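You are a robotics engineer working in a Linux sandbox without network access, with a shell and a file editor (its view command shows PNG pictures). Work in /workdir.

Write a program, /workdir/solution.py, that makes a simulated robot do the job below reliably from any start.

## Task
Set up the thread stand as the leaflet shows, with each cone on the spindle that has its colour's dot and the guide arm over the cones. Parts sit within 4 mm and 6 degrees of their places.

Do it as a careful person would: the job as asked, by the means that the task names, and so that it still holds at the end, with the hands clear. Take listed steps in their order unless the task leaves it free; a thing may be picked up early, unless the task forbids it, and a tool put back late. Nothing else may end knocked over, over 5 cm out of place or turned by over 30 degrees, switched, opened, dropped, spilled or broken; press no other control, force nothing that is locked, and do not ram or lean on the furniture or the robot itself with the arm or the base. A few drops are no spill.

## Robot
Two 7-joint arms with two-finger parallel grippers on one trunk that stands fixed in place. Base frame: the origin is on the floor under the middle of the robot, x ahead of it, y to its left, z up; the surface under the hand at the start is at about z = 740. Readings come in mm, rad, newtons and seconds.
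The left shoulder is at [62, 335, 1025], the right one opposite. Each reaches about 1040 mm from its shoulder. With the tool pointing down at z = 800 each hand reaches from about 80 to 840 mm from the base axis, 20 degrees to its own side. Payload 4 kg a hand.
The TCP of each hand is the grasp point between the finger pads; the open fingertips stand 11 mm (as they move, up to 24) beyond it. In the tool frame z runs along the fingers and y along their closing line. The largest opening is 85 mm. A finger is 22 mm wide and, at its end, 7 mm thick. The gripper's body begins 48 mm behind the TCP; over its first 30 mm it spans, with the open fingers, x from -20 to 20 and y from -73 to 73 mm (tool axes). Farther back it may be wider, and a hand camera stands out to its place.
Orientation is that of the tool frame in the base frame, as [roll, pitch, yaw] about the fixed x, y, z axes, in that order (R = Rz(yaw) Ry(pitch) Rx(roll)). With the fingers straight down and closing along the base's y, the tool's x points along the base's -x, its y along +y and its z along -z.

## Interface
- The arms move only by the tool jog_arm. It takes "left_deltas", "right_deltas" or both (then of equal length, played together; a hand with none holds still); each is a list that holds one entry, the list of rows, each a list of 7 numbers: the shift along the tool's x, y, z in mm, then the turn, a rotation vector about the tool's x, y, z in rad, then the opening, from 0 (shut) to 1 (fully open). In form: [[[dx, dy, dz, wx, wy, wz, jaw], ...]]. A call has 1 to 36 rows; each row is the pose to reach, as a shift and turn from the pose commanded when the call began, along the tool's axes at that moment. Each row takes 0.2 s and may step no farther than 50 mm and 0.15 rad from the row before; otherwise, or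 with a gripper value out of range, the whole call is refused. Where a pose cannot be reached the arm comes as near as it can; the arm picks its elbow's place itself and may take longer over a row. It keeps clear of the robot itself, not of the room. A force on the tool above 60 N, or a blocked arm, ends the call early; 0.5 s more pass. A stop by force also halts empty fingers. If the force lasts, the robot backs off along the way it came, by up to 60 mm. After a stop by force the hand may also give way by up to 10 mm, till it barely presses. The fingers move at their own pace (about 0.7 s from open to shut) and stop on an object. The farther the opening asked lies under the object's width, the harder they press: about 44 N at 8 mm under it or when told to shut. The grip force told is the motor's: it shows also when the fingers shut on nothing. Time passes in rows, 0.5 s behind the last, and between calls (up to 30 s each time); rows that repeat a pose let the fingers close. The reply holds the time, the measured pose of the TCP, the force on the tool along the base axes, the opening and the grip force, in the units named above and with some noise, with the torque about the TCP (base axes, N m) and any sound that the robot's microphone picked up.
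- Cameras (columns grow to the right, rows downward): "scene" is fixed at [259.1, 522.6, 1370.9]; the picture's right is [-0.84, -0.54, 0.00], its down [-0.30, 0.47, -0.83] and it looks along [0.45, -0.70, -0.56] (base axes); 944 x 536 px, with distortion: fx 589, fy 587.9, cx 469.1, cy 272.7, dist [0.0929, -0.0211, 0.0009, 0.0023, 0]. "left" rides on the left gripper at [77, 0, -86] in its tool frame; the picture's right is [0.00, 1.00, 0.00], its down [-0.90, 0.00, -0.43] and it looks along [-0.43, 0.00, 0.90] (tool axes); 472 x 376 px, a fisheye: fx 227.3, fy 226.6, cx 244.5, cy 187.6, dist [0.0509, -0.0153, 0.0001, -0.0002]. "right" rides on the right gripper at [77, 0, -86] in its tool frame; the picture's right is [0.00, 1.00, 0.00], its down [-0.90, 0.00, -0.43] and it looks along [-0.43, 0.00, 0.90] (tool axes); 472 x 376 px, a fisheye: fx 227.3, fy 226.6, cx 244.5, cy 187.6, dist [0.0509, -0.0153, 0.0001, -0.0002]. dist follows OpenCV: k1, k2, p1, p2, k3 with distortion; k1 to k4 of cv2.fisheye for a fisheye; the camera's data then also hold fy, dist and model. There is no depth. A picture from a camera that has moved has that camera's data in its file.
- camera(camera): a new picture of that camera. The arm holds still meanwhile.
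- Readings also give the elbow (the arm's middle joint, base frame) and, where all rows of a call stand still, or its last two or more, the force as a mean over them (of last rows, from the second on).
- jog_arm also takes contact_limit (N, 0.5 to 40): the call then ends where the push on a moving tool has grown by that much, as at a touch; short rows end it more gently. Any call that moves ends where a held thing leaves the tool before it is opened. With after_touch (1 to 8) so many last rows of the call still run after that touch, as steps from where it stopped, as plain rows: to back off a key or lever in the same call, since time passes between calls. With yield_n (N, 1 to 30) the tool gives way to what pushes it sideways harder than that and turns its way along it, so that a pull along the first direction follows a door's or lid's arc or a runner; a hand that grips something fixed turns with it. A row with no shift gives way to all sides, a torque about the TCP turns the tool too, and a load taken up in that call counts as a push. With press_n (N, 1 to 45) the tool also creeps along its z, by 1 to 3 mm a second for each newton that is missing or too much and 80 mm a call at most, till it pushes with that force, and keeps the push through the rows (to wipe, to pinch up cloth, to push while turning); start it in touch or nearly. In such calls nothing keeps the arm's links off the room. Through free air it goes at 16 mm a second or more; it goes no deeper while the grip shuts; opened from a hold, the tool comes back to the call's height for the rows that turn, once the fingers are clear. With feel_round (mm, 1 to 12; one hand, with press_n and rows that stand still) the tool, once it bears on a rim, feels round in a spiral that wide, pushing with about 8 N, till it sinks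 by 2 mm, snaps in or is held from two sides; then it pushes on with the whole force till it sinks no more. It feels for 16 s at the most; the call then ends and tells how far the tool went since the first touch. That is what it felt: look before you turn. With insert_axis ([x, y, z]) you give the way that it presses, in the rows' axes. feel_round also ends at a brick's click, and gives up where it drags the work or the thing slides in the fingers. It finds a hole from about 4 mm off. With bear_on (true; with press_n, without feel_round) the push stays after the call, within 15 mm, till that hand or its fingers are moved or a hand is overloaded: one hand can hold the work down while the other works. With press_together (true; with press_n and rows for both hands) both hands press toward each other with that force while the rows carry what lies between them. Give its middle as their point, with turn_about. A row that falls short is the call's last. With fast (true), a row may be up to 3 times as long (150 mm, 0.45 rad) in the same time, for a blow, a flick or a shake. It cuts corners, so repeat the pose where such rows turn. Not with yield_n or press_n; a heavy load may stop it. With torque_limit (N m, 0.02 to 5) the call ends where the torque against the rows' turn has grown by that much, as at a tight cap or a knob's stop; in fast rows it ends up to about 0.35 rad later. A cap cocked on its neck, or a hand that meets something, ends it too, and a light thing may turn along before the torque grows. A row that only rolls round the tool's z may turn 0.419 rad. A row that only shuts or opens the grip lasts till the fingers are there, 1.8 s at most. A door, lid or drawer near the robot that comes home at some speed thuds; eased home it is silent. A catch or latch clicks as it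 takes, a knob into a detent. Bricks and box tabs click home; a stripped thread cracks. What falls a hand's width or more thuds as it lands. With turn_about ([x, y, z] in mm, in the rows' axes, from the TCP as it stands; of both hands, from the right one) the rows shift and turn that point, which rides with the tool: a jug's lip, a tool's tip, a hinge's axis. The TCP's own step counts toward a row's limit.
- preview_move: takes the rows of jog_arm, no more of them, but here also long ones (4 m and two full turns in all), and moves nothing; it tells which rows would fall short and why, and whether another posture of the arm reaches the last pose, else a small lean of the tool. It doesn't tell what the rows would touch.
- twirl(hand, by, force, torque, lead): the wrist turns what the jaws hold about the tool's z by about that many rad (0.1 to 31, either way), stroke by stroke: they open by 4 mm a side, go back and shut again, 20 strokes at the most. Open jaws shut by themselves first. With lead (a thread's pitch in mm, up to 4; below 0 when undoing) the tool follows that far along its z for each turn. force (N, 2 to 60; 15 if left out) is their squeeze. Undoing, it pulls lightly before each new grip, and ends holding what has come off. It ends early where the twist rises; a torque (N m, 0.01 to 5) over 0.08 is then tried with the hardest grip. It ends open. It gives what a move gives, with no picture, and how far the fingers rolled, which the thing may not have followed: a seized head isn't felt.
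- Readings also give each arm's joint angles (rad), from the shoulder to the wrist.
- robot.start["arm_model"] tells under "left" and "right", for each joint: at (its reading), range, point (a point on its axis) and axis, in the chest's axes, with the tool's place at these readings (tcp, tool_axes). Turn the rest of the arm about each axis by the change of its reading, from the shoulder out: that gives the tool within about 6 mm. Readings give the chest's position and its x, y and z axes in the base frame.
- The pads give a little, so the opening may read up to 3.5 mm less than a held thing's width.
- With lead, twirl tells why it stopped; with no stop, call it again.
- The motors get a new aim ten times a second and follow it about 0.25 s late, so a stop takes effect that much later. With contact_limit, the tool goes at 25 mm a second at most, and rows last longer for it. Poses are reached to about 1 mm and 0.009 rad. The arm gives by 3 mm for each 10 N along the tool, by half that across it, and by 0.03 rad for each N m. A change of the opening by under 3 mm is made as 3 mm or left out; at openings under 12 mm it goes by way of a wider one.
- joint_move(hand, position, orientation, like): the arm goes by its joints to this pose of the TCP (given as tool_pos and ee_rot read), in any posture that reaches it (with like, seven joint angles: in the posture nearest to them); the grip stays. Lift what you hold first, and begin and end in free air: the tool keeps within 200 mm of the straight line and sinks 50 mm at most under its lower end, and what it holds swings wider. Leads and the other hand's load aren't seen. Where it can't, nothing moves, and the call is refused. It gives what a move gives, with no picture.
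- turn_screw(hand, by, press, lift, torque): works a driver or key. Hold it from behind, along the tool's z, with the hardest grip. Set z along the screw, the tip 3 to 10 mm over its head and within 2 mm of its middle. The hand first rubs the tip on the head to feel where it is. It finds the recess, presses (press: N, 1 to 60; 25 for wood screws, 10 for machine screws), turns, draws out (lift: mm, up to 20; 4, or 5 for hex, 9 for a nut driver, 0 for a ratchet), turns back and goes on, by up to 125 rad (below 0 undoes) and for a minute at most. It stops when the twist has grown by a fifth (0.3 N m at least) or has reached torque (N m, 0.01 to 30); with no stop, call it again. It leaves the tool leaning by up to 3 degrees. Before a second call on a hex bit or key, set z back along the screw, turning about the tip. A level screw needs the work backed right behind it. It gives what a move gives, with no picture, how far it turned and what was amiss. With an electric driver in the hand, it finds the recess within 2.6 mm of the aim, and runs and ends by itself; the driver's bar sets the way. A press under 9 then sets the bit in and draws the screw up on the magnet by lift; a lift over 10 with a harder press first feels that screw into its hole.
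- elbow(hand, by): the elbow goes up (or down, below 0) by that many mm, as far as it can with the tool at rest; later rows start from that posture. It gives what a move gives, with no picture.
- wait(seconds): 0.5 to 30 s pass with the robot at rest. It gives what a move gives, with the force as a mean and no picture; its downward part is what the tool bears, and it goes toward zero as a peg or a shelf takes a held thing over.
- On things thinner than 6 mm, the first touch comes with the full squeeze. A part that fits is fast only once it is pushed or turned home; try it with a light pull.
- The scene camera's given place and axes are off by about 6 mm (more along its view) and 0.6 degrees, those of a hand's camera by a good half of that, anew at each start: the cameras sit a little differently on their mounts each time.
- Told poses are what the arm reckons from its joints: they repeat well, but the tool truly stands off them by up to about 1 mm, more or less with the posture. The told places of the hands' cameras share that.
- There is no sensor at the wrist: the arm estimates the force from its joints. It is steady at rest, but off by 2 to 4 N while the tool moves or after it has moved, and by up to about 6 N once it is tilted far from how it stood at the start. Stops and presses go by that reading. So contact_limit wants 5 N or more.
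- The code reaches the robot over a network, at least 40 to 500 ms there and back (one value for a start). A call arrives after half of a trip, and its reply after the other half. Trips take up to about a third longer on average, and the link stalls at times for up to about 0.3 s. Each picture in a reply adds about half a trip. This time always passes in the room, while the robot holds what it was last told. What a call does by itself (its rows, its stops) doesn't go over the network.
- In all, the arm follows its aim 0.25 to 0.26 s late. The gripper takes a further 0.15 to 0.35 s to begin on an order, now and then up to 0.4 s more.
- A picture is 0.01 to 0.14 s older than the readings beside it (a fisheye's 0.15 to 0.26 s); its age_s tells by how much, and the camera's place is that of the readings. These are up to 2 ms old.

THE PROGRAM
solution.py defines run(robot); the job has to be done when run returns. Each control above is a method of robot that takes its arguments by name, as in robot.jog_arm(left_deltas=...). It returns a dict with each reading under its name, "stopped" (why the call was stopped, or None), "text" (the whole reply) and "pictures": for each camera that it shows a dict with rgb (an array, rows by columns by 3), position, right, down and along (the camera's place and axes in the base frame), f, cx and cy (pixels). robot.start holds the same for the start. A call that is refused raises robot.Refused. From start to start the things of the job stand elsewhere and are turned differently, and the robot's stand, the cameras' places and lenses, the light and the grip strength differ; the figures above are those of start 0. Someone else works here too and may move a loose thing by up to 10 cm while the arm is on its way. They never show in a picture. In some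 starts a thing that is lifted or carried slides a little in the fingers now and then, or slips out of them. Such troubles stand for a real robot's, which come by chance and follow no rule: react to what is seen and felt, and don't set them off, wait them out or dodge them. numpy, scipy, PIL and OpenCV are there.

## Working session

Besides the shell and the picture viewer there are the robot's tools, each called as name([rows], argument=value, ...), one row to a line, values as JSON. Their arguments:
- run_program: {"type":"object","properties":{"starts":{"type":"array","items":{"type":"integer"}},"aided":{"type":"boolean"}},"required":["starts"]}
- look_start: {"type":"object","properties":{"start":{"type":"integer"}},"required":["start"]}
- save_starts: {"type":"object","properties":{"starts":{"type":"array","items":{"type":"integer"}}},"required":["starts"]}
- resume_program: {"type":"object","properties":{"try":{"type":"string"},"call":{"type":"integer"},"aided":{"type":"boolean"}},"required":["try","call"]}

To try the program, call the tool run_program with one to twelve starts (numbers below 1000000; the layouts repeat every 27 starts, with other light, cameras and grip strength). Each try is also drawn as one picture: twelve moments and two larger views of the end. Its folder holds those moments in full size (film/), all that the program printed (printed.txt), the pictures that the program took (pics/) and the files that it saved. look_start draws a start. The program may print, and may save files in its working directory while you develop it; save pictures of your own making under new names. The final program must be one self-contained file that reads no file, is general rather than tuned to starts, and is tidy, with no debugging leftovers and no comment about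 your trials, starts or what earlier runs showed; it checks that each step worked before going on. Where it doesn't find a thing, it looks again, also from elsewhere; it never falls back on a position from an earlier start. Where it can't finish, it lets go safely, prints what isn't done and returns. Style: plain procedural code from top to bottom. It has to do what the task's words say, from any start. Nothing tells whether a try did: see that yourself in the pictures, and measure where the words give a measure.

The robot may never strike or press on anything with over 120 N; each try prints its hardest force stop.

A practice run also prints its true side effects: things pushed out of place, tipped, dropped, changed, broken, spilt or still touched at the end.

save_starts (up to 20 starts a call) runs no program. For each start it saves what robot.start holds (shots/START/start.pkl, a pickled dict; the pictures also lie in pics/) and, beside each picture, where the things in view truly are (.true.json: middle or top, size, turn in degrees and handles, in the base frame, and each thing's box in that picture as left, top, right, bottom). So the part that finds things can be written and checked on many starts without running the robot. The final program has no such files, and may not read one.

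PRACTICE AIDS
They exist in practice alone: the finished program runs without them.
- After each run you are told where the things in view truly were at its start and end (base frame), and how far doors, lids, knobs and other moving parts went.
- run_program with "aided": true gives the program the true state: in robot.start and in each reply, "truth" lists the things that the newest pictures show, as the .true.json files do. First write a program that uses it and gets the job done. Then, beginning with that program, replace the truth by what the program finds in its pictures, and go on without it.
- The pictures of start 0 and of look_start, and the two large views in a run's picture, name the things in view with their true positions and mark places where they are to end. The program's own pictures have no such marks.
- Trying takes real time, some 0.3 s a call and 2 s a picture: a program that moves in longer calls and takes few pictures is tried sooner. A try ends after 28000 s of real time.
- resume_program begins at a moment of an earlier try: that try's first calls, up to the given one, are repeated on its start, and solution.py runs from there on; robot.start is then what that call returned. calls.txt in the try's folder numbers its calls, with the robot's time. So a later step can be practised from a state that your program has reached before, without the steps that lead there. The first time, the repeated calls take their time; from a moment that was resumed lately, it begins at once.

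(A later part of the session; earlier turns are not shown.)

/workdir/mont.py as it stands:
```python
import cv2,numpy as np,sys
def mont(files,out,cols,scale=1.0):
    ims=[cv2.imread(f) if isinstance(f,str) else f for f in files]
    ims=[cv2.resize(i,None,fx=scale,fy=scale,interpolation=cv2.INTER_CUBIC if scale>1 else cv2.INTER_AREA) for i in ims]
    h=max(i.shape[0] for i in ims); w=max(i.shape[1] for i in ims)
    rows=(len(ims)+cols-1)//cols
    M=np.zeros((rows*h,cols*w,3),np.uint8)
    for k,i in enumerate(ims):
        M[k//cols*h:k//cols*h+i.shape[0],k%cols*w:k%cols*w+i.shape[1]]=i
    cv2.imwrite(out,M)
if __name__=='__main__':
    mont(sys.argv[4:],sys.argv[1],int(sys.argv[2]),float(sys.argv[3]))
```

```bash
cd /workdir && cat p6_steps.py; cat build.sh dbg.py
```

```text
# ---------------------------------------------------------------- taking a part


def look(robot, hand):
    """A picture that is trusted as it is, after a check that the loose things in it are still there."""
    view = photograph(robot, hand)
    view["slack"] = FIXED
    drop_vanished(view, things_about() + hand_and_load(hand)[1:])
    return view


def locate(robot, hand, thing):
    """Brings the pose of a resting thing up to date from a close picture."""
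    count = len(WORLD["loose"])
    view = look(robot, hand)
    if len(WORLD["loose"]) < count:
        raise Trouble("something has been moved")
    [seen] = best_fit([dict(thing, slack=SEEN_ON_TABLE, was=thing)], [view], things_about())
    print("   locate", thing["kind"], seen["p"] - thing["p"], round(seen["fit"], 2), seen["shown"], len(WORLD["spy"].log) - 1, file=DBG)  # dbg
    if seen["fit"] < 0.4 or seen["shown"] < 20:
        lose(thing)
        raise Trouble(f"the {thing['kind']} is not where it was")
    thing.update(p=np.r_[seen["p"][:2], thing["p"][2]], R=spin("z", turn_of(seen["R"] @ thing["R"].T)[2]) @ thing["R"])


def regrasp_pose(plan):
    """The planned grasp on a thing whose pose is now known better."""
    heading = min((way[0] for way in ways_to_take(plan["thing"])), key=lambda h: abs(wrapped(h - plan["heading"])))
    return grasp_pose(plan["hand"], plan["thing"], heading, plan["lean"])


def pose_above(plan):
    """Where the hand waits over a thing, with its fingertips clear of it."""
    tips = lowest_of(dict(plan["take"], shape=hand_shape(plan["opening"])))
    return shifted(plan["take"], UP * max(highest_of(plan["thing"]) + 22.0 - tips, 30.0))


def still_holds(hand):
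    load = ARMS[hand]["load"]
    return load is not None and measured(hand)["gap"] > load["gap"] - 6.0


def insist_on_hold(hand):
    if not still_holds(hand):
        raise Trouble("the held thing left the tool")


def load_guess(hand, swing=0.0):
    """The load as a thing to be fitted: it may have slid between the pads, or swung about them."""
    now = measured(hand)
    held, pads = carried(now, ARMS[hand]["load"]), to_world(now, [0.0, 0.0, finger_tip(now["gap"]) - 8.0])
    turn = turned(swing * now["R"][:, 1])
    pivot = {"p": pads, "R": spin("z", now["heading"])}
    return dict(held, p=pads + turn @ (held["p"] - pads), R=turn @ held["R"], slack=SEEN_IN_HAND, pivot=pivot)


def note_hold(hand, held):
    seen, load = hold_of(measured(hand), held), ARMS[hand]["load"]
    print("   hold", seen["p"] - load["p"], turn_of(seen["R"] @ load["R"].T), round(held["fit"], 2), held["shown"], measured(hand)["gap"], len(WORLD["spy"].log) - 1, file=DBG)  # dbg
    load.update(p=seen["p"], R=seen["R"])


def see_load(robot, hand):
    """Takes a picture and learns from it how the load sits in the fingers."""
    view, best = look(robot, hand), None
    insist_on_hold(hand)
    for swing in (0.0, 6.0, -6.0, 14.0, -14.0):
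        [held] = best_fit([load_guess(hand, swing)], [view], things_about())
        if best is None or held["fit"] > best["fit"] + 0.06:
            best = held
        if best["fit"] > 0.75:
            break
    if best["fit"] < 0.5:
        raise Trouble(f"the {best['kind']} has shifted in the fingers")
    note_hold(hand, best)
    return view


def take(robot, plan):
    """Picks a thing up from where it rests and learns how it sits in the fingers."""
    hand, thing = plan["hand"], plan["thing"]
    arm, width = ARMS[hand], GRIPS[thing["kind"]][0]
    travel(robot, hand, pose_above(plan), plan["opening"], margin=25.0)
    locate(robot, hand, thing)
    pose = regrasp_pose(plan)
    if np.linalg.norm(pose["p"] - plan["take"]["p"]) > 8.0:
        raise Trouble(f"the {thing['kind']} has been moved a little")
    over = shifted(pose, UP * (arm["p"][2] - pose["p"][2]))
    path = sweep(arm, over, 4.0, 1.5, False) + sweep(over, shifted(pose, 4.0 * UP), 5.0, ease=False)
    insist(follow(robot, hand, path, rest=2, contact_limit=7.0))
    locate(robot, hand, thing)
    pose, now = regrasp_pose(plan), measured(hand)
    if np.linalg.norm((pose["p"] - now["p"])[:2]) > 6.0:
        raise Trouble(f"the {thing['kind']} has been moved a little")
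    goal = dict(pose, p=arm["p"] + pose["p"] - now["p"])
    insist(follow(robot, hand, sweep(arm, goal, 2.0, 1.0, False), contact_limit=7.0))
    insist(set_opening(robot, hand, max(width - 14.0, 0.0)))
    now = measured(hand)
    print("   gap", now["gap"], WORLD["reply"][hand + "_gripper_force"], now["p"] - pose["p"], WORLD["reply"][hand + "_contact_force"], file=DBG)  # dbg
    lose(thing)
    if not width - 6.0 < now["gap"] < width + 6.0:
        raise Trouble(f"the fingers did not close on the {thing['kind']}")
    load, planned = hold_of(now, thing), hold_of(pose, thing)
    arm["load"] = dict(planned, p=np.r_[load["p"][0], planned["p"][1], load["p"][2]], gap=now["gap"], home=pose)
    insist(nudge(robot, hand, 12.0 * UP, rest=2, step=6.0))
    see_load(robot, hand)


def draw_up(robot, hand, height):
    arm = ARMS[hand]
    follow(robot, hand, joined([arm] + bowed(hand, sweep(arm, shifted(arm, UP * height), 20.0), 0.0)), rest=2)


def let_go(robot, hand, opening):
    """Opens the fingers and draws the hand up clear of what it held, whose pose it returns."""
    arm = ARMS[hand]
    thing = carried(measured(hand), arm["load"])
    del thing["was"]
    arm["load"], WORLD["lost_at"] = None, thing["p"]
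    set_opening(robot, hand, opening)
    tops = [highest_of(t) for t in things_about() + [thing] if np.linalg.norm((t["p"] - thing["p"])[:2]) < 30]
    tips = lowest_of(dict(measured(hand), shape=hand_shape(opening)))
    draw_up(robot, hand, max(max(tops) + 25.0 - tips, 30.0))
    return thing


def put_down(robot, hand, pose, opening):
    """Sets the load down on the table, with the tool at about a pose. Returns how it then rests."""
    arm = ARMS[hand]
    pose = shifted(pose, UP * (TABLE - lowest_of(carried(pose, arm["load"]))))
    travel(robot, hand, shifted(pose, 25.0 * UP), margin=15.0)
    nudge(robot, hand, -26.0 * UP, rest=2, step=2.5, contact_limit=6.0)
    insist_on_hold(hand)
    return let_go(robot, hand, opening)


def relay(robot, plan):
    """Lays the held part down at a better place and finds it there."""
    left = put_down(robot, plan["hand"], plan["leave"], plan["release"])
    left.update(p=np.r_[left["p"][:2], plan["goal"]["p"][2]], R=nearest_turn(plan["goal"], left))
    WORLD["loose"].append(left)
    locate(robot, plan["hand"], left)


# ---------------------------------------------------------------- checking the stand

ORDER = ["dish"] * 3 + ["holder"] * 3 + ["cone"] * 3 + ["mast", "guide"]


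def parts_to_go():
    """The kinds that the stand still lacks, in the leaflet's order."""
    kinds = list(ORDER)
    for part in WORLD["placed"]:
        kinds.remove(part["kind"])
    return kinds


def free_seats(kind):
    taken = [part["slot"] for part in WORLD["placed"] if part["kind"] == kind]
    return [seat_of(kind, slot) for slot in (1, 0, 2)[: ORDER.count(kind)] if slot not in taken]


def stand_guess():
    """The stand, level on the table, as a thing to be fitted."""
    stand = WORLD["stand"]
    level = spin("z", np.degrees(np.arctan2(stand["R"][1, 0], stand["R"][0, 0])))
    return dict(stand, p=np.r_[stand["p"][:2], TABLE], R=level, slack=SEEN_STAND, was=stand)


def part_guess(part):
    """A part on its seat as a thing to be fitted. The mast may lean in its socket."""
    seat = seat_of(part["kind"], part["slot"])
    guess = dict(part, p=seat["p"], R=nearest_turn(seat, part), slack=SEEN_ON_STAND, was=part)
    if part["kind"] == "mast":
        guess.update(slack=SEEN_IN_SOCKET, pivot=dict(seat, p=seat["p"] - 85.0 * UP))
    return guess


def move_stand(seen):
    """Gives the stand, and the parts on it, the pose in which it was seen."""
    stand = WORLD["stand"]
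    print("   stand", seen["p"] - stand["p"], turn_of(seen["R"] @ stand["R"].T)[2].round(2), round(seen["fit"], 2), seen["shown"], file=DBG)  # dbg
    for part in WORLD["placed"] + WORLD["unsure"]:
        part.update(p=to_world(seen, to_local(stand, part["p"])), R=seen["R"] @ stand["R"].T @ part["R"])
    stand.update(p=seen["p"], R=seen["R"])


def see_stand(views, blockers=()):
    """Fits the stand to some views. Returns False if they show that it is not in its place."""
    [seen] = best_fit([stand_guess()], views, things_about() + list(blockers))
    if seen["fit"] > 0.6 and seen["shown"] > 70:
        move_stand(seen)
    return seen["fit"] > 0.6 or seen["shown"] < 25


def holder_shows(holder, views):
    """Whether a light holder covers its dark dish; None if the views can't tell."""
    spots = to_world(holder, lathe([(10, 0), (16, 0), (22, 1), (27.5, 7)], sides=24))
    blockers = [part for part in WORLD["placed"] if part["slot"] != holder["slot"]]
    covered, bare = [], []
    for view in views:
        seen = spots[in_sight(view, spots, blockers)]
        light = pick(view["maps"]["light"], project(view, seen))
        covered.extend(light[hidden_by(holder, view["p"], seen, -2.0)])
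        bare.extend(light[~hidden_by(holder, view["p"], seen, 2.0)])
    return bool(np.median(covered) > 1.4 * np.median(bare)) if min(len(covered), len(bare)) > 8 else None


def is_seated(part, views):
    """Whether the views show a part on its seat; None if they can't tell."""
    if part["kind"] == "holder":
        return holder_shows(part, views)
    guess = part_guess(part)
    [seen] = best_fit([guess], views, things_about())
    print("   seen", part["kind"], to_local(WORLD["stand"], seen["p"]), turn_of(WORLD["stand"]["R"].T @ nearest_turn(seen, WORLD["stand"])), round(seen["fit"], 2), seen["shown"], len(WORLD["spy"].log) - 1, file=DBG)  # dbg
    if seen["shown"] < 40:
        return None
    if part["kind"] == "cone" and tone_at(views, part["tone"], to_world(part, lathe([(17, 40), (17, 70)], sides=8))) < 0.5:
        return False
    if seen["fit"] < 0.55 or np.linalg.norm(seen["p"] - guess["p"]) > 6.0:
        return False
    if part["kind"] not in ROUND:
        part.update(p=seen["p"], R=seen["R"])
    return True


def inspect_stand(robot, turns=(50, -50)):
    """Looks where the stand is, on the whole table if need be, and which of its seats are filled."""
    stand = WORLD["stand"]
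    views = views_of(robot, stand["p"], turns, 330.0 if len(parts_to_go()) < 3 else 260.0)
    if not (views and see_stand(views)):
        views += sweep_table(robot)
        for found in find("stand", "plain", views, WORLD["loose"]):
            move_stand(dict(found, R=max((found["R"], found["R"] @ spin("z", 180)), key=lambda R: np.trace(R.T @ stand["R"]))))
        if not see_stand(views):
            raise Trouble("the stand is not to be seen")
    WORLD["in_doubt"] = False
    for kind in parts_to_go()[:1]:
        if any(missed[0] == kind for missed in missed_parts()):
            WORLD["placed"] += [seat for seat in free_seats(kind) if is_seated(seat, views)]
    uppermost = {(part["slot"], part["kind"] in ROUND or part["kind"]): part for part in WORLD["placed"]}
    for part in uppermost.values():
        if is_seated(part, views) is False:
            print(f"A {part['kind']} is not on its seat.")
            lose(part)
            WORLD["unsure"].append(part)


# ---------------------------------------------------------------- putting a part on the stand


def height_over(hand, seat):
    insist_on_hold(hand)
    return (carried(measured(hand), ARMS[hand]["load"])["p"] - seat["p"])[2]


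def views_from_side(robot, hand, seat):
    """Pictures by the other hand of the place where a held mast or guide meets its seat."""
    mouth = to_world(WORLD["stand"], [0.0, SOCKET_Y, SOCKET_TOP if seat["kind"] == "mast" else PLATE_TOP + 2 * MAST_HALF])
    points = mouth + np.outer((0, 15, 40, 70) if seat["kind"] == "mast" else (12, -5, -35, -80), UP)
    blockers = [measured(hand)] + [part for part in WORLD["placed"] if part["kind"] == "cone"]
    views, known = [], [ARMS[hand]["heading"]]
    for _ in range(2):
        view = look_across(robot, other_hand(hand), points, blockers, known)
        insist_on_hold(hand)
        if view is None:
            break
        views.append(dict(view, slack=SIDE_VIEW_SLACK))
        way = mouth - view["p"]
        known += [np.degrees(np.arctan2(way[1], way[0]))] * 2
    return views


def see_together(hand, views):
    """Fits the held part, the stand and the mast on it to pictures from several sides."""
    masts = [part for part in WORLD["placed"] if part["kind"] == "mast"]
    held, stand, *seen = best_fit([load_guess(hand), stand_guess()] + [part_guess(mast) for mast in masts], views, things_about())
    print("   together", len(views), [round(t["fit"], 2) for t in (held, stand, *seen)], [(t["p"] - t["was"]["p"]).round(1) for t in seen], [v["p"].round() for v in views], file=DBG)  # dbg
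    if min(thing["fit"] for thing in (held, stand, *seen)) > 0.45:
        note_hold(hand, held)
        move_stand(stand)
        for mast, fitted in zip(masts, seen):
            mast.update(p=fitted["p"], R=fitted["R"])


def line_up(robot, hand, seat):
    """Looks at the held part and the stand together and brings the one straight over the other."""
    kind, load = seat["kind"], ARMS[hand]["load"]
    for count in range(3):
        views = views_from_side(robot, hand, seat) if count and kind not in ROUND else []
        views.append(see_load(robot, hand))
        if not see_stand(views[-1:], hand_and_load(hand)[1:]):
            WORLD["in_doubt"] = True
            raise Trouble("the stand is not where it was")
        if len(views) > 1:
            see_together(hand, views)
        seat, now = seat_of(kind, seat["slot"]), measured(hand)
        height = SEATS[kind][1] + (4.0 if len(views) > 1 else 7.0)
        pose = tool_for(hand, load, seat["p"] + height * seat["R"][:, 2], nearest_turn(seat, carried(now, load)))
        error = max(np.linalg.norm((pose["p"] - now["p"])[:2]), np.linalg.norm(turn_of(pose["R"] @ now["R"].T)))
        mouth = to_local(pose, to_world(carried(pose, load), [0, 0, 0]) - (kind == "mast") * MAST_HALF * UP)
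        settle_at(robot, hand, pose, mouth)
        print("   lined", round(error, 2), to_world(pose, mouth) - to_world(measured(hand), mouth), turn_of(pose["R"] @ measured(hand)["R"].T), file=DBG)  # dbg
        if error < 3.0 if kind in ROUND else count and error < 8.0:
            break
    return seat


def lower_onto(robot, hand, seat, force):
    """Lowers the load toward its seat, slowly where it may touch, till it meets a force."""
    arm, gone, poses = ARMS[hand], 0.0, []
    depth = height_over(hand, seat) - {"dish": 2.0, "holder": 0.5, "cone": 0.0}.get(seat["kind"], -3.0)
    while gone < depth:
        gone = min(gone + (2.0 if gone < 18.0 or gone > depth - 10.0 else 5.0), depth)
        poses.append(shifted(arm, -gone * seat["R"][:, 2]))
    follow(robot, hand, poses, rest=2, contact_limit=force)
    print("   lowered", height_over(hand, seat).round(2), WORLD["reply"][hand + "_contact_force"], file=DBG)  # dbg


def feel_for_hole(robot, hand, seat):
    """Rubs the load round on the rim that it has met, till it sinks in."""
    down = ARMS[hand]["R"].T @ -seat["R"][:, 2]
    follow(robot, hand, [shifted(ARMS[hand], 0.0)], rest=0, press_n=8.0, feel_round=4.0, insert_axis=down.tolist())
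    adopt_pose(hand)
    print("   felt", seat["kind"], height_over(hand, seat).round(1), len(WORLD["spy"].log) - 1)  # dbg


def put_on(robot, plan):
    """Puts the held part on its seat and checks that it is there."""
    hand, kind = plan["hand"], plan["thing"]["kind"]
    load, seat, entry = ARMS[hand]["load"], seat_of(kind, plan["goal"]["slot"]), SEATS[kind][1]
    travel(robot, hand, tool_for(hand, load, seat["p"] + (entry + 9.0) * UP, nearest_turn(seat, carried(plan["leave"], load))), margin=15.0)
    for _ in range(3):
        seat = line_up(robot, hand, seat)
        if OFFSET: nudge(robot, hand, spin("z", 137.0 * len(WORLD["spy"].log)) @ [OFFSET + (kind in ROUND), 0, 0], rest=2)  # dbg
        lower_onto(robot, hand, seat, 7.0)
        if abs(height_over(hand, seat) - entry) < 7.0:
            feel_for_hole(robot, hand, seat)
        if 3.5 < height_over(hand, seat) < entry - 7.0:
            lower_onto(robot, hand, seat, 12.0)
        if height_over(hand, seat) < 7.0:
            break
        print("   touched at", round(height_over(hand, seat), 1), len(WORLD["spy"].log))  # dbg
        insist(nudge(robot, hand, UP * (entry + 7.0 - height_over(hand, seat)), rest=2, step=10.0))
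    else:
        WORLD["in_doubt"] = True
        raise Trouble(f"the {kind} does not go on")
    left = let_go(robot, hand, plan["release"])
    part = dict(seat, R=nearest_turn(seat, left))
    WORLD["placed"].append(part)
    WORLD["lost_at"] = None
    views = [look(robot, hand)]
    WORLD["in_doubt"] = not (see_stand(views) and is_seated(part, views))
    if WORLD["in_doubt"]: print("   doubt", kind, len(WORLD["spy"].log))  # dbg


# ---------------------------------------------------------------- the job


def whole_path(plan, bow):
    """The poses of a plan, from where the hand is now. None if there is no clear way."""
    hand, thing = plan["hand"], plan["thing"]
    above, lifted = pose_above(plan), shifted(plan["take"], 12.0 * UP)
    over = shifted(plan["leave"], UP * (SEATS[thing["kind"]][1] + 9.0 if "slot" in plan["goal"] else 25.0))
    others = [t for t in obstacles_for(hand) if t is not thing]
    there = route(hand, ARMS[hand], above, plan["opening"], None, obstacles_for(hand), 25.0, bow)
    onward = there and route(hand, lifted, over, GRIPS[thing["kind"]][0], plan["load"], others, 15.0, bow)
    return onward and there + sweep(above, plan["take"]) + onward + sweep(over, plan["leave"])


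def can_do(robot, plan):
    paths = (whole_path(plan, bow) for bow in BOWS[:2])
    return any(path and feasible(robot, plan["hand"], path) for path in paths)


def first_feasible(robot, plans):
    """The best plan that the arm can carry out, with the other hand taken out of its way."""
    for rank, plan in enumerate(sorted(plans, key=lambda plan: plan["cost"])[:10]):
        park(robot, other_hand(plan["hand"]))
        if can_do(robot, plan) or rank == 0 and park(robot, plan["hand"]) and can_do(robot, plan):
            return plan
    return None


def install_next(robot, kind):
    """Brings one more part of a kind to its place, or to where it can be taken for that."""
    things = [thing for thing in WORLD["loose"] if thing["kind"] == kind]
    jobs = [(thing, seat) for thing in things for seat in [s for s in free_seats(kind) if s["tone"] == thing["tone"]][:1]]
    plans = [plan for thing, seat in jobs for plan in make_plans(thing, seat)]
    plan = first_feasible(robot, [plan for plan in plans if plan["cost"] < 7.0])
    if plan is None:
        plans = [plan for plan in plans if plan["cost"] >= 7.0]
        plan = first_feasible(robot, plans + [plan for thing, seat in jobs for plan in relay_plans(thing, seat)])
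    if plan is None:
        raise Trouble(f"there is no way to bring a {kind} to its place")
    print(kind, plan["thing"]["p"], plan["hand"], round(plan["cost"], 1), round(plan["take"]["heading"]), round(plan["leave"]["heading"]), plan["lean"], "slot" in plan["goal"], len(WORLD["spy"].log), file=DBG)  # dbg
    take(robot, plan)
    WORLD["failed"].append((kind, plan["hand"], plan["leave"]["R"]))
    (put_on if "slot" in plan["goal"] else relay)(robot, plan)
    WORLD["failed"].pop()


def free_hand(robot, hand):
    """After a setback: puts back what a hand still holds, opens it and draws it up."""
    arm = ARMS[hand]
    if still_holds(hand):
        try:
            put_down(robot, hand, arm["load"]["home"], arm["load"]["gap"] + 14.0)
        except Trouble as trouble:
            print("Could not put the part back:", trouble)
    if arm["load"]:
        WORLD.update(lost_at=measured(hand)["p"], unsure=free_seats(arm["load"]["thing"]["kind"]), in_doubt=True)
        arm["load"] = None
    if arm["p"][2] < TABLE + 280.0:
        gap = measured(hand)["gap"]
        set_opening(robot, hand, min(gap + 10.0, 85.0) if arm["opening"] < gap - 3.0 else arm["opening"])
        draw_up(robot, hand, min(TABLE + 280.0 - arm["p"][2], 120.0))


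def next_step(robot):
    """Does the next thing that the job needs. Returns whether the job is done."""
    if WORLD["heights"] is None:
        survey(robot)
    if WORLD["in_doubt"] or not parts_to_go():
        inspect_stand(robot)
    if not parts_to_go():
        return True
    kind = parts_to_go()[0]
    if missed_parts() and (WORLD["lost_at"] is not None or not any(t["kind"] == kind for t in WORLD["loose"])):
        search(robot)
    if not missed_parts():
        WORLD.update(unsure=[], lost_at=None)
    if not any(t["kind"] == kind for t in WORLD["loose"]):
        WORLD["in_doubt"] = True
        raise Trouble(f"no {kind} is to be seen")
    install_next(robot, kind)
    return False


def attempt(action, robot, *arguments):
    """Runs an action and returns what it returns, or None after telling what went wrong."""
    try:
        return action(robot, *arguments)
    except (Trouble, robot.Refused) as trouble:
        print("Setback:", trouble)
        print("   at", len(WORLD["spy"].log), "placed", len(WORLD["placed"]))  # dbg
        return None


def run(robot):
    wake_up(robot)
    setbacks, most, done = 0, 0, False
    while not done and setbacks < 6:
        done = attempt(next_step, robot)
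        if done is None:
            setbacks += 1
            for hand in HANDS:
                attempt(free_hand, robot, hand)
        if len(WORLD["placed"]) > most:
            setbacks, most = 0, len(WORLD["placed"])
    for hand in HANDS:
        attempt(park, robot, hand)
    print("The stand is set up." if done else "Not done: " + ", ".join(parts_to_go() or ["the last check"]))


OFFSET = 2.5  # dbg
#!/bin/bash
cd /workdir; cat p[1-9]_*.py > body.py
if [ "$1" = final ]; then grep -v '# dbg$' body.py > solution.py; else cat body.py dbg.py > solution.py; fi
python3 -m py_compile solution.py


# ---- development wrapper
import pickle, time, traceback
_run = run
DBG = open('detail.txt', 'w', buffering=1)
class _Spy:
    def __init__(self, robot):
        self.robot, self.start, self.Refused, self.log = robot, robot.start, robot.Refused, []
    def __getattr__(self, name):
        def call(**kw):
            t0 = time.time()
            try: r = getattr(self.robot, name)(**kw)
            except self.Refused as e:
                self.log.append((name, kw, 'REFUSED '+str(e))); print('REFUSED', name, e); raise
            self.log.append((name, kw, dict(r, wall=(t0, time.time()))))
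            if name != 'preview_move' and r.get('stopped'): print('  [%d] stop:' % (len(self.log)-1), r['stopped'].split(': ',1)[-1][:40], file=DBG)
            if name == 'preview_move' and 'every row' not in r['text']: print('  [%d] preview:' % (len(self.log)-1), r['text'][:110], file=DBG)
            if 'heard' in r['text']: print('  [%d]' % (len(self.log)-1), [l for l in r['text'].split('\n') if 'heard' in l])
            return r
        return call
def run(robot):
    np.set_printoptions(precision=2, suppress=True, linewidth=200)
    spy = _Spy(robot); WORLD['spy'] = spy
    try: _run(spy)
    finally: pickle.dump((dict(robot.start), spy.log), open('log.pkl', 'wb'))
```

```bash
cd /workdir && cat showlog.py rv.py rp.py | head -170; ls runs | tail -20; cat runs/011_start8/printed.txt | head -60
```

```text
import pickle,sys,numpy as np
np.set_printoptions(precision=2,suppress=True,linewidth=200)
st,log=pickle.load(open(f'runs/{sys.argv[1]}/log.pkl','rb'))
a,b=int(sys.argv[2]),int(sys.argv[3])
if a==0:
    for h in ('left','right'): print(h,st[h+'_tool_pos'],st[h+'_joint angles'])
for i,(n,kw,r) in list(enumerate(log))[a:b+1]:
    if isinstance(r,str): print(i,n,r); continue
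    if n=='camera': print(i,n,kw); continue
    h='left' if ('left_deltas' in kw or kw.get('hand')=='left') else 'right'
    rows=kw.get(h+'_deltas',[[[0]*7]])[0]
    o={k:v for k,v in kw.items() if 'deltas' not in k}
    if n=='preview_move': print(i,n,h,r['text'][:150].replace('\n',' ')); continue
    print(i,n,h,len(rows),np.array(rows[-1]),o,'| t',r.get('time_s'),np.array(r[h+'_tool_pos']),'F',np.array(r[h+'_contact_force']),'gap',r[h+'_finger_gap'],r['stopped'] and r['stopped'][:60], np.array(r[h+'_joint angles']) if len(sys.argv)>4 else '')
    if len(sys.argv)>5: print(r['text'])
# rv.py RUN i1 i2 ...: replays a try and draws the fits made on the pictures of these calls
exec(open('/workdir/rp.py').read())
import io,contextlib
name=sys.argv[1]; want=[int(a) for a in sys.argv[2:] if a.isdigit()]; opts=[a for a in sys.argv[2:] if not a.isdigit()]
rb=Replay(name,max(want)+1)
class S: log=[]
WORLD['spy']=S
_ph=photograph; shots={}
def photograph(robot,hand):
    v=_ph(robot,hand); v['i']=robot.i-1
    if v['i'] in want: shots[v['i']]=[v,{id(t):dict(t) for t in things_about()}]
    return v
_rf=refine
def refine(things,views,*a,**k):
    _rf(things,views,*a,**k)
    for v in views:
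        if v.get('i') in want and len(views)<3:
            for t in things: shots[v['i']][1][id(t.get('was',t))]=dict(t,was=None)
cache=f'v/cache_{name}.pkl'
_sv=survey
def survey(robot):
    if os.path.exists(cache) and 'fresh' not in opts and robot.i==0:
        i,W,A,M,views=pickle.load(open(cache,'rb'))
        if min(want)>=i:
            WORLD.update(W); ARMS.update(A); MOUNTS.update(M); robot.i=i; return
    first=robot.i==0
    views=_sv(robot)
    if first: pickle.dump((robot.i,{k:v for k,v in WORLD.items() if k!='spy'},ARMS,MOUNTS,views),open(cache,'wb'))
    return views
buf=io.StringIO()
try:
    with contextlib.redirect_stdout(buf): run(rb)
except End as e: print(e)
if 'p' in opts: print('\n'.join(buf.getvalue().split('\n')[-25:]))
pickle.dump(shots,open('v/shots.pkl','wb'))
s=3 if len(want)<=2 else 2
ims=[overlay(shots[i][0],list(shots[i][1].values()) if 'raw' not in opts else [],s=s,mask='m' in opts) for i in want if i in shots]
mont(ims,'v/a.png',min(len(ims),2),1.0 if len(want)==1 else (0.6 if len(want)==2 else 0.8))
crop=[o for o in opts if o.startswith('c')]
if crop:
    x0,y0,x1,y1=map(int,crop[0][1:].split(',')); s=max(2,min(8,int(1400/min(len(want),3)/(x1-x0))))
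    ims=[overlay(shots[i][0],list(shots[i][1].values()) if 'raw' not in opts else [],s=s)[y0*s:y1*s,x0*s:x1*s] for i in want if i in shots]
    mont(ims,'v/a.png',min(len(ims),3),1.0)
if 'w' in opts:
    for t in things_about(): print(t['kind'],t['tone'],t['p'],t['R'][:,2],round(t['score'],2),round(t['fit'],2))
# offline replay of a logged try
import pickle,json,time,glob,sys,os
os.chdir('/workdir')
for _f in sorted(glob.glob('/workdir/p[1-9]_*.py')): exec(compile(open(_f).read(),_f,'exec'))
np.set_printoptions(precision=2,suppress=True,linewidth=170)
from mont import mont
class _D:
    def write(self,t): sys.stdout.write(t)
DBG=_D()
class End(BaseException): pass
class Replay:
    class Refused(Exception): pass
    def __init__(self,run,upto=10**9):
        self.start,self.log=pickle.load(open(f'runs/{run}/log.pkl','rb')); self.i=0; self.upto=min(upto,len(self.log))
    def __getattr__(self,name):
        def call(**kw):
            if self.i>=self.upto: raise End('end of log')
            n,k,r=self.log[self.i]
            if n!=name: raise End(f'diverged at {self.i}: {n} logged, {name} asked')
            self.i+=1
            if isinstance(r,str): raise self.Refused(r)
            return r
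        return call
def overlay(v,things,blockers=(),s=2,mask=False):
    im=np.clip(v['image'],0,255)[:,:,::-1].astype(np.uint8)
    im=cv2.resize(im,None,fx=s,fy=s,interpolation=cv2.INTER_CUBIC)
    if mask:
        cs,_=cv2.findContours(cv2.resize(v['free'],None,fx=s,fy=s).round().astype(np.uint8),cv2.RETR_LIST,cv2.CHAIN_APPROX_NONE); cv2.drawContours(im,cs,-1,(255,255,0),1)
    for t in things:
        for w,c in (('outline',(255,0,0)),('marks',(0,0,255))):
            for p in edges_in_view(v,t,w,list(things)+list(blockers))[1]:
                x,y=((p+.5)*s-.5).round().astype(int); cv2.circle(im,(int(x),int(y)),0 if s<3 else 1,c,-1)
    return im
def truth(s):
    th={}
    for c in ['scene','left','right']:
        for t in json.load(open(f'shots/{s}/pics/000_{c}.true.json'))['things']: th[(t['name'],tuple(t['centre']))]=t
    return list(th.values())
def reset():
    for h in HANDS: MOUNTS[h]=np.zeros(6)
_logs={}
def logof(run):
    if run not in _logs: _logs[run]=pickle.load(open(f'runs/{run}/log.pkl','rb'))
    return _logs[run]
def restore(run):
    i,W,A,M,views=pickle.load(open(f'v/cache_{run}.pkl','rb')); WORLD.update(W); ARMS.update(A); MOUNTS.update(M)
    for t in things_about(): t['shape']=SHAPES[t['kind']]
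    return views
def viewat(run,i):
    st,log=logof(run); h=log[i][1]['camera']
    WORLD['reply']=next((l[2] for l in log[:i][::-1] if isinstance(l[2],dict) and 'left_tool_pos' in l[2]),st)
    v=make_view(log[i][2]['pictures'][h],h,measured(h),[measured(other_hand(h))]); v['slack']=FIXED; return v
def cached(run):
    import io,contextlib
    if not os.path.exists(f'v/cache_{run}.pkl'):
        reset(); rb=Replay(run)
        class S: log=[]
        WORLD['spy']=S; wake_up(rb)
        with contextlib.redirect_stdout(io.StringIO()): views=survey(rb)
        pickle.dump((rb.i,{k:v for k,v in WORLD.items() if k!='spy'},ARMS,MOUNTS,views),open(f'v/cache_{run}.pkl','wb'))
    class S: log=[]
    WORLD['spy']=S
    return restore(run)
006_start8
007_start4
008_start4
009_start19
009_start2
009_start4
010_start0
010_start1
010_start10
010_start2
010_start3
010_start5
010_start6
010_start7
010_start8
010_start9
011_start3
011_start6
011_start8
011_start9
   touched at 47.1 169
   felt mast 0.4 296
   felt guide 21.7 332
   touched at 21.7 333
   felt guide 21.2 349
   touched at 21.2 350
A cone is not on its seat.
A cone is not on its seat.
A cone is not on its seat.
   found [] [('cone', 'pink', 1), ('cone', 'green', 1), ('cone', 'yellow', 1)] 424
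Setback: no cone is to be seen
   at 424 placed 8
The stand is set up.
```

```bash
cd /workdir && python3 showlog.py 011_start8 329 334 j t | cut -c1-900; python3 showlog.py 011_start8 348 350 j t | cut -c1-900; tail -45 runs/011_start8/detail.txt | cut -c1-250
```

```text
329 jog_arm right 3 [ 0.54 -0.4  -0.02  0.    0.    0.    0.09] {} | t 637.1 [ 679.1 -170.5  999.5] F [-2.2  1.6  1.2] gap 22.0 None [ 0.75  0.54  0.61  1.54 -0.16  0.6  -0.25]
time_s: 637.1
left_tool_pos: [739.5, -5.6, 942.5]
left_ee_rot: [3.141, -0.927, -1.398]
left_contact_force: [0.5, -0.9, 1.4]
left_mean force: [0.46, -0.9, 1.46]
left_ft_torque: [0.23, -0.05, 0.01]
left_finger_gap: 85.1
left_gripper_force: 0.2
left_joint angles: [-0.178, 1.176, -0.948, 0.951, -0.023, 0.857, 1.272]
left_elbow: [438.8, 407.0, 1190.9]
right_tool_pos: [679.1, -170.5, 999.5]
right_ee_rot: [3.128, -0.579, -0.056]
right_contact_force: [-2.2, 1.6, 1.2]
right_mean force: [-2.36, 1.73, 1.02]
right_ft_torque: [0.07, 0.0, -0.18]
right_finger_gap: 22.0
right_gripper_force: 30.3
right_joint angles: [0.75, 0.536, 0.607, 1.543, -0.162, 0.597, -0.248]
right_elbow: [223.8, -185.9, 1385.1]
right joints allow a turn about the tool's z of: [3.491, -4.189]
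chest position: [-0.0, 0.1, 1024.8]
chest axes: [[1.0, 0.0, 0.0], [0.0, 1.0, 0.0], [0.0, 0.0, 1.0]]
330 jog_arm right 3 [-1.75  1.38 -1.13  0.    0.    0.    0.09] {} | t 638.4 [ 677.7 -171.7 1000. ] F [-1.2  2.7  0.7] gap 22.0 None [ 0.75  0.53  0.61  1.55 -0.16  0.59 -0.25]
time_s: 638.4
left_tool_pos: [739.5, -5.6, 942.5]
left_ee_rot: [3.141, -0.927, -1.398]
left_contact_force: [0.5, -0.9, 1.4]
left_mean force: [0.48, -0.88, 1.44]
left_ft_torque: [0.24, -0.04, 0.0]
left_finger_gap: 85.1
left_gripper_force: 0.1
left_joint angles: [-0.178, 1.176, -0.948, 0.951, -0.023, 0.857, 1.272]
left_elbow: [438.8, 407.0, 1190.9]
right_tool_pos: [677.7, -171.7, 1000.0]
right_ee_rot: [3.128, -0.579, -0.056]
right_contact_force: [-1.2, 2.7, 0.7]
right_mean force: [-1.27, 2.53, 0.69]
right_ft_torque: [0.0, 0.12, -0.46]
right_finger_gap: 22.0
right_gripper_force: 29.2
right_joint angles: [0.75, 0.531, 0.607, 1.55, -0.161, 0.593, -0.246]
right_elbow: [222.1, -186.9, 1385.9]
right joints allow a turn about the tool's z of: [3.491, -4.189]
chest position: [-0.0, 0.1, 1024.8]
chest axes: [[1.0, 0.0, 0.0], [0.0, 1.0, 0.0], [0.0, 0.0, 1.0]]
331 jog_arm right 16 [-16.67  -0.58  25.04   0.     0.     0.     0.09] {'contact_limit': 7.0} | t 640.6 [ 677.5 -171.8  994.8] F [-2.8  2.   1.1] gap 22.0 stopped in row 7 (right hand): the force on the tool changed [ 0.75  0.53  0.6   1.56 -0.16  0.57 -0.25]
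time_s: 640.6
left_tool_pos: [739.5, -5.6, 942.6]
left_ee_rot: [3.141, -0.927, -1.398]
left_contact_force: [0.4, -0.8, 1.5]
left_ft_torque: [0.22, -0.04, 0.02]
left_finger_gap: 85.1
left_gripper_force: 0.0
left_joint angles: [-0.178, 1.176, -0.948, 0.951, -0.023, 0.857, 1.272]
left_elbow: [438.8, 407.0, 1190.9]
right_tool_pos: [677.5, -171.8, 994.8]
right_ee_rot: [3.129, -0.583, -0.058]
right_contact_force: [-2.8, 2.0, 1.1]
right_ft_torque: [0.07, -0.18, -0.31]
right_finger_gap: 22.0
right_gripper_force: 29.8
right_joint angles: [0.749, 0.534, 0.602, 1.564, -0.162, 0.574, -0.248]
right_elbow: [224.1, -186.9, 1384.9]
right joints allow a turn about the tool's z of: [3.491, -4.189]
chest position: [-0.0, 0.1, 1024.8]
chest axes: [[1.0, 0.0, 0.0], [0.0, 1.0, 0.0], [0.0, 0.0, 1.0]]
stopped in row 7 (right hand): the force on the tool changed by as much as was asked; the commanded pose now lies on the row's line, as far along as the tool got
332 jog_arm right 1 [0.   0.   0.   0.   0.   0.   0.09] {'press_n': 8.0, 'feel_round': 4.0, 'insert_axis': [-0.5538540267694435, -0.016155602574056745, 0.8324570340484494]} | t 657.9 [ 679.2 -172.7  994.5] F [-4.2  3.   5.7] gap 22.0 None [ 0.74  0.54  0.6   1.56 -0.15  0.57 -0.27]
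time_s: 657.9
left_tool_pos: [739.4, -5.5, 942.7]
left_ee_rot: [3.141, -0.927, -1.398]
left_contact_force: [0.6, -0.8, 1.4]
left_mean force: [0.43, -0.84, 1.46]
left_ft_torque: [0.23, -0.01, 0.02]
left_finger_gap: 85.1
left_gripper_force: 0.0
left_joint angles: [-0.178, 1.176, -0.948, 0.951, -0.023, 0.857, 1.272]
left_elbow: [438.9, 405.8, 1190.9]
right_tool_pos: [679.2, -172.7, 994.5]
right_ee_rot: [3.131, -0.588, -0.068]
right_contact_force: [-4.2, 3.0, 5.7]
right_mean force: [-2.67, 1.67, 7.72]
right_ft_torque: [-0.02, -0.54, -0.35]
right_finger_gap: 22.0
right_gripper_force: 29.9
right_joint angles: [0.745, 0.538, 0.597, 1.562, -0.15, 0.567, -0.269]
right_elbow: [225.1, -187.0, 1384.9]
right joints allow a turn about the tool's z of: [3.491, -4.189]
the right tool went since the first touch: [0.9, -1.5, 0.0]
chest position: [-0.2, 0.1, 1024.8]
chest axes: [[1.0, 0.0, 0.0002], [0.0, 1.0, 0.0], [-0.0002, 0.0, 1.0]]
333 jog_arm right 5 [ 4.63  0.07 -6.94  0.    0.    0.    0.09] {} | t 659.7 [ 677.8 -173.3  995.8] F [-4.5  1.4 -1.4] gap 22.0 None [ 0.74  0.53  0.59  1.56 -0.14  0.58 -0.26]
time_s: 659.7
left_tool_pos: [739.5, -5.6, 942.5]
left_ee_rot: [3.141, -0.927, -1.398]
left_contact_force: [0.6, -0.8, 1.3]
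left_mean force: [0.56, -0.73, 1.3]
left_ft_torque: [0.22, -0.02, 0.04]
left_finger_gap: 85.1
left_gripper_force: 0.1
left_joint angles: [-0.178, 1.176, -0.948, 0.951, -0.023, 0.857, 1.272]
left_elbow: [438.9, 405.8, 1190.9]
right_tool_pos: [677.8, -173.3, 995.8]
right_ee_rot: [3.124, -0.581, -0.056]
right_contact_force: [-4.5, 1.4, -1.4]
right_mean force: [-4.26, 1.4, -1.25]
right_ft_torque: [0.18, -0.53, -0.21]
right_finger_gap: 22.0
right_gripper_force: 30.4
right_joint angles: [0.742, 0.532, 0.593, 1.559, -0.145, 0.581, -0.26]
right_elbow: [224.1, -187.9, 1385.3]
right joints allow a turn about the tool's z of: [3.491, -4.189]
chest position: [-0.0, 0.1, 1024.8]
chest axes: [[1.0, 0.0, 0.0], [0.0, 1.0, 0.0], [0.0, 0.0, 1.0]]
334 camera {'camera': 'right'}
348 jog_arm right 16 [-16.97  -0.37  24.91   0.     0.     0.     0.09] {'contact_limit': 7.0} | t 678.6 [ 681.1 -170.3  994.6] F [-3.   2.8  0.1] gap 22.0 stopped in row 8 (right hand): the force on the tool changed [ 0.74  0.54  0.59  1.55 -0.15  0.57 -0.27]
time_s: 678.6
left_tool_pos: [739.6, -5.1, 942.7]
left_ee_rot: [-3.14, -0.925, -1.396]
left_contact_force: [1.0, 0.5, 1.5]
left_ft_torque: [0.1, 0.24, 0.07]
left_finger_gap: 85.1
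left_gripper_force: 0.0
left_joint angles: [-0.183, 1.182, -0.965, 0.953, 0.002, 0.855, 1.258]
left_elbow: [438.9, 409.3, 1189.0]
right_tool_pos: [681.1, -170.3, 994.6]
right_ee_rot: [3.129, -0.588, -0.059]
right_contact_force: [-3.0, 2.8, 0.1]
right_ft_torque: [-0.16, -0.28, -0.41]
right_finger_gap: 22.0
right_gripper_force: 30.4
right_joint angles: [0.74, 0.539, 0.586, 1.553, -0.147, 0.571, -0.265]
right_elbow: [225.9, -187.2, 1383.8]
right joints allow a turn about the tool's z of: [3.491, -4.189]
chest position: [-0.0, 0.1, 1024.8]
chest axes: [[1.0, 0.0, 0.0], [0.0, 1.0, 0.0], [0.0, 0.0, 1.0]]
stopped in row 8 (right hand): the force on the tool changed by as much as was asked; the commanded pose now lies on the row's line, as far along as the tool got
349 jog_arm right 1 [0.   0.   0.   0.   0.   0.   0.09] {'press_n': 8.0, 'feel_round': 4.0, 'insert_axis': [-0.5553556001812757, -0.014134208551213678, 0.8314928631659598]} | t 696.0 [ 682.3 -168.3  994.5] F [-3.2  0.4  5.8] gap 22.0 None [ 0.75  0.54  0.59  1.56 -0.13  0.56 -0.3 ]
time_s: 696.0
left_tool_pos: [739.5, -5.0, 942.8]
left_ee_rot: [-3.14, -0.925, -1.396]
left_contact_force: [0.8, 0.4, 1.4]
left_mean force: [1.08, 0.52, 1.51]
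left_ft_torque: [0.13, 0.2, 0.12]
left_finger_gap: 85.1
left_gripper_force: 0.0
left_joint angles: [-0.185, 1.182, -0.965, 0.953, 0.0, 0.855, 1.258]
left_elbow: [438.9, 409.3, 1189.0]
right_tool_pos: [682.3, -168.3, 994.5]
right_ee_rot: [3.131, -0.598, -0.072]
right_contact_force: [-3.2, 0.4, 5.8]
right_mean force: [-2.8, 1.67, 7.06]
right_ft_torque: [0.2, -0.33, -0.13]
right_finger_gap: 22.0
right_gripper_force: 29.9
right_joint angles: [0.749, 0.543, 0.59, 1.557, -0.131, 0.559, -0.298]
right_elbow: [225.9, -185.2, 1383.1]
right joints allow a turn about the tool's z of: [3.491, -4.189]
the right tool went since the first touch: [0.7, 1.3, 0.0]
chest position: [-0.2, 0.1, 1024.8]
chest axes: [[1.0, 0.0, 0.0002], [0.0, 1.0, 0.0], [-0.0002, 0.0, 1.0]]
350 jog_arm right 5 [ 4.93  0.08 -7.24  0.    0.    0.    0.09] {} | t 697.7 [ 681.6 -169.2  996.4] F [-2.4  1.5 -0.7] gap 22.0 None [ 0.73  0.53  0.57  1.55 -0.13  0.57 -0.27]
time_s: 697.7
left_tool_pos: [739.6, -5.1, 942.6]
left_ee_rot: [-3.14, -0.925, -1.396]
left_contact_force: [0.8, 0.4, 1.4]
left_mean force: [0.8, 0.43, 1.35]
left_ft_torque: [0.12, 0.21, 0.1]
left_finger_gap: 85.1
left_gripper_force: 0.0
left_joint angles: [-0.183, 1.182, -0.965, 0.953, 0.0, 0.855, 1.258]
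left_elbow: [438.9, 409.3, 1189.0]
right_tool_pos: [681.6, -169.2, 996.4]
right_ee_rot: [3.131, -0.588, -0.054]
right_contact_force: [-2.4, 1.5, -0.7]
right_mean force: [-2.44, 1.42, -0.75]
right_ft_torque: [0.12, -0.26, -0.37]
right_finger_gap: 22.0
right_gripper_force: 29.3
right_joint angles: [0.728, 0.534, 0.569, 1.55, -0.134, 0.571, -0.269]
right_elbow: [227.0, -190.0, 1385.0]
right joints allow a turn about the tool's z of: [3.491, -4.189]
chest position: [-0.0, 0.1, 1024.8]
chest axes: [[1.0, 0.0, 0.0], [0.0, 1.0, 0.0], [0.0, 0.0, 1.0]]
   stand [-0.17  0.32 -0.14] 0.01 0.99 131
   together 3 [np.float64(0.7), np.float64(0.97), np.float64(0.51)] [array([-0.3, -0.5,  0. ])] [array([ 548.,  -34., 1055.]), array([ 738.,   15., 1055.]), array([ 694., -169., 1115.])]
   hold [-0.01  0.11 -0.  ] [ 0.24 -0.09  0.05] 0.7 1135 22.0 327
   stand [-0.01  0.02 -0.06] -0.01 0.97 469
   lined 0.9 [0.06 0.01 0.41] [ 0.41 -0.06 -0.17]
  [331] stop: the force on the tool changed by as much
   lowered 21.92 [-2.8, 2.0, 1.1]
   hold [ 0.23 -0.1  -0.11] [-0.13 -0.06 -0.13] 0.84 273 22.0 334
   stand [0.13 0.03 0.08] 0.02 1.0 99
   lined 2.72 [ 0.08 -0.41 -0.18] [-0.26 -0.35 -0.03]
   hold [-0.06 -0.38  0.57] [0.04 0.13 0.08] 0.91 276 22.0 345
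   stand [-0.   -0.09  0.11] 0.0 1.0 128
   together 3 [np.float64(0.7), np.float64(0.98), np.float64(0.63)] [array([-0.2,  0.1, -0.1])] [array([ 548.,  -33., 1055.]), array([ 738.,   16., 1055.]), array([ 696., -170., 1114.])]
   hold [-0.07  0.08  0.05] [ 0.33 -0.12  0.14] 0.7 1139 22.0 345
   stand [-0.    0.04 -0.17] -0.02 0.98 464
   lined 1.16 [-0.09  0.13 -0.25] [0.11 0.24 0.04]
  [348] stop: the force on the tool changed by as much
   lowered 21.25 [-3.0, 2.8, 0.1]
   hold [-0.15  0.23 -0.2 ] [-0.07 -0.06  0.02] 0.89 274 22.0 351
   stand [ 0.1  -0.3   0.28] -0.05 1.0 128
   lined 3.42 [ 0.02 -0.06 -0.95] [-0.04  0.2   0.15]
   hold [-0.19 -0.23  0.06] [-0.03 -0.   -0.03] 0.91 275 22.0 359
   stand [-0.13  0.33 -0.23] 0.03 0.98 132
   together 3 [np.float64(0.7), np.float64(0.97), np.float64(0.6)] [array([-0. , -0.1, -0.2])] [array([ 737.,   16., 1055.]), array([ 549.,  -34., 1056.]), array([ 693., -168., 1116.])]
   hold [ 0.14  0.08 -0.27] [-0.07 -0.14 -0.09] 0.7 1138 22.0 359
   stand [ 0.01  0.02 -0.12] 0.02 0.97 467
   lined 0.43 [-0.19 -0.2   0.49] [ 0.21 -0.11 -0.03]
   lowered -0.44 [-2.4, 1.0, 5.4]
   stand [-0.33 -0.18 -0.17] 0.01 1.0 86
   seen guide [  0.47  44.57 194.08] [1.31 0.34 0.05] 0.91 318 365
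   stand [-0.02 -0.04  0.17] 0.09 1.0 477
   seen cone [  1.91 -13.86  21.69] [-0.02  0.18  0.  ] 0.84 57 373
   seen cone [-85.51 -15.45  22.1 ] [ 0.17 -0.52 -0.  ] 0.92 183 373
   seen cone [ 85.85 -12.88  22.42] [ 0.23  0.28 -0.  ] 0.85 201 373
   seen mast [ -0.  48. 118.] [ 0.  0. -0.] 0.0 0 373
   seen guide [  0.37  44.85 192.37] [-0.95  0.07  0.08] 0.96 1020 373
   stand [ 0.14 -0.25  0.42] 0.07 0.76 488
   seen cone [ -0.55 -13.9   23.48] [-0.07 -0.36 -0.  ] 0.81 291 432
   seen cone [-85.64 -15.18  22.14] [0.1  0.09 0.  ] 0.87 301 432
   seen cone [ 85.97 -13.19  22.54] [-0.21 -0.19 -0.  ] 0.88 182 432
   seen cone [ -0.55 -13.9   23.48] [-0.07 -0.36 -0.  ] 0.81 291 432
   seen cone [-85.64 -15.18  22.14] [0.1  0.09 0.  ] 0.87 301 432
   seen cone [ 85.97 -13.19  22.54] [-0.21 -0.19 -0.  ] 0.88 182 432
   seen mast [  1.55  46.41 117.98] [1.   0.75 0.12] 0.85 128 432
   seen guide [  0.84  44.71 195.2 ] [ 2.13  0.23 -0.05] 0.87 809 432
```

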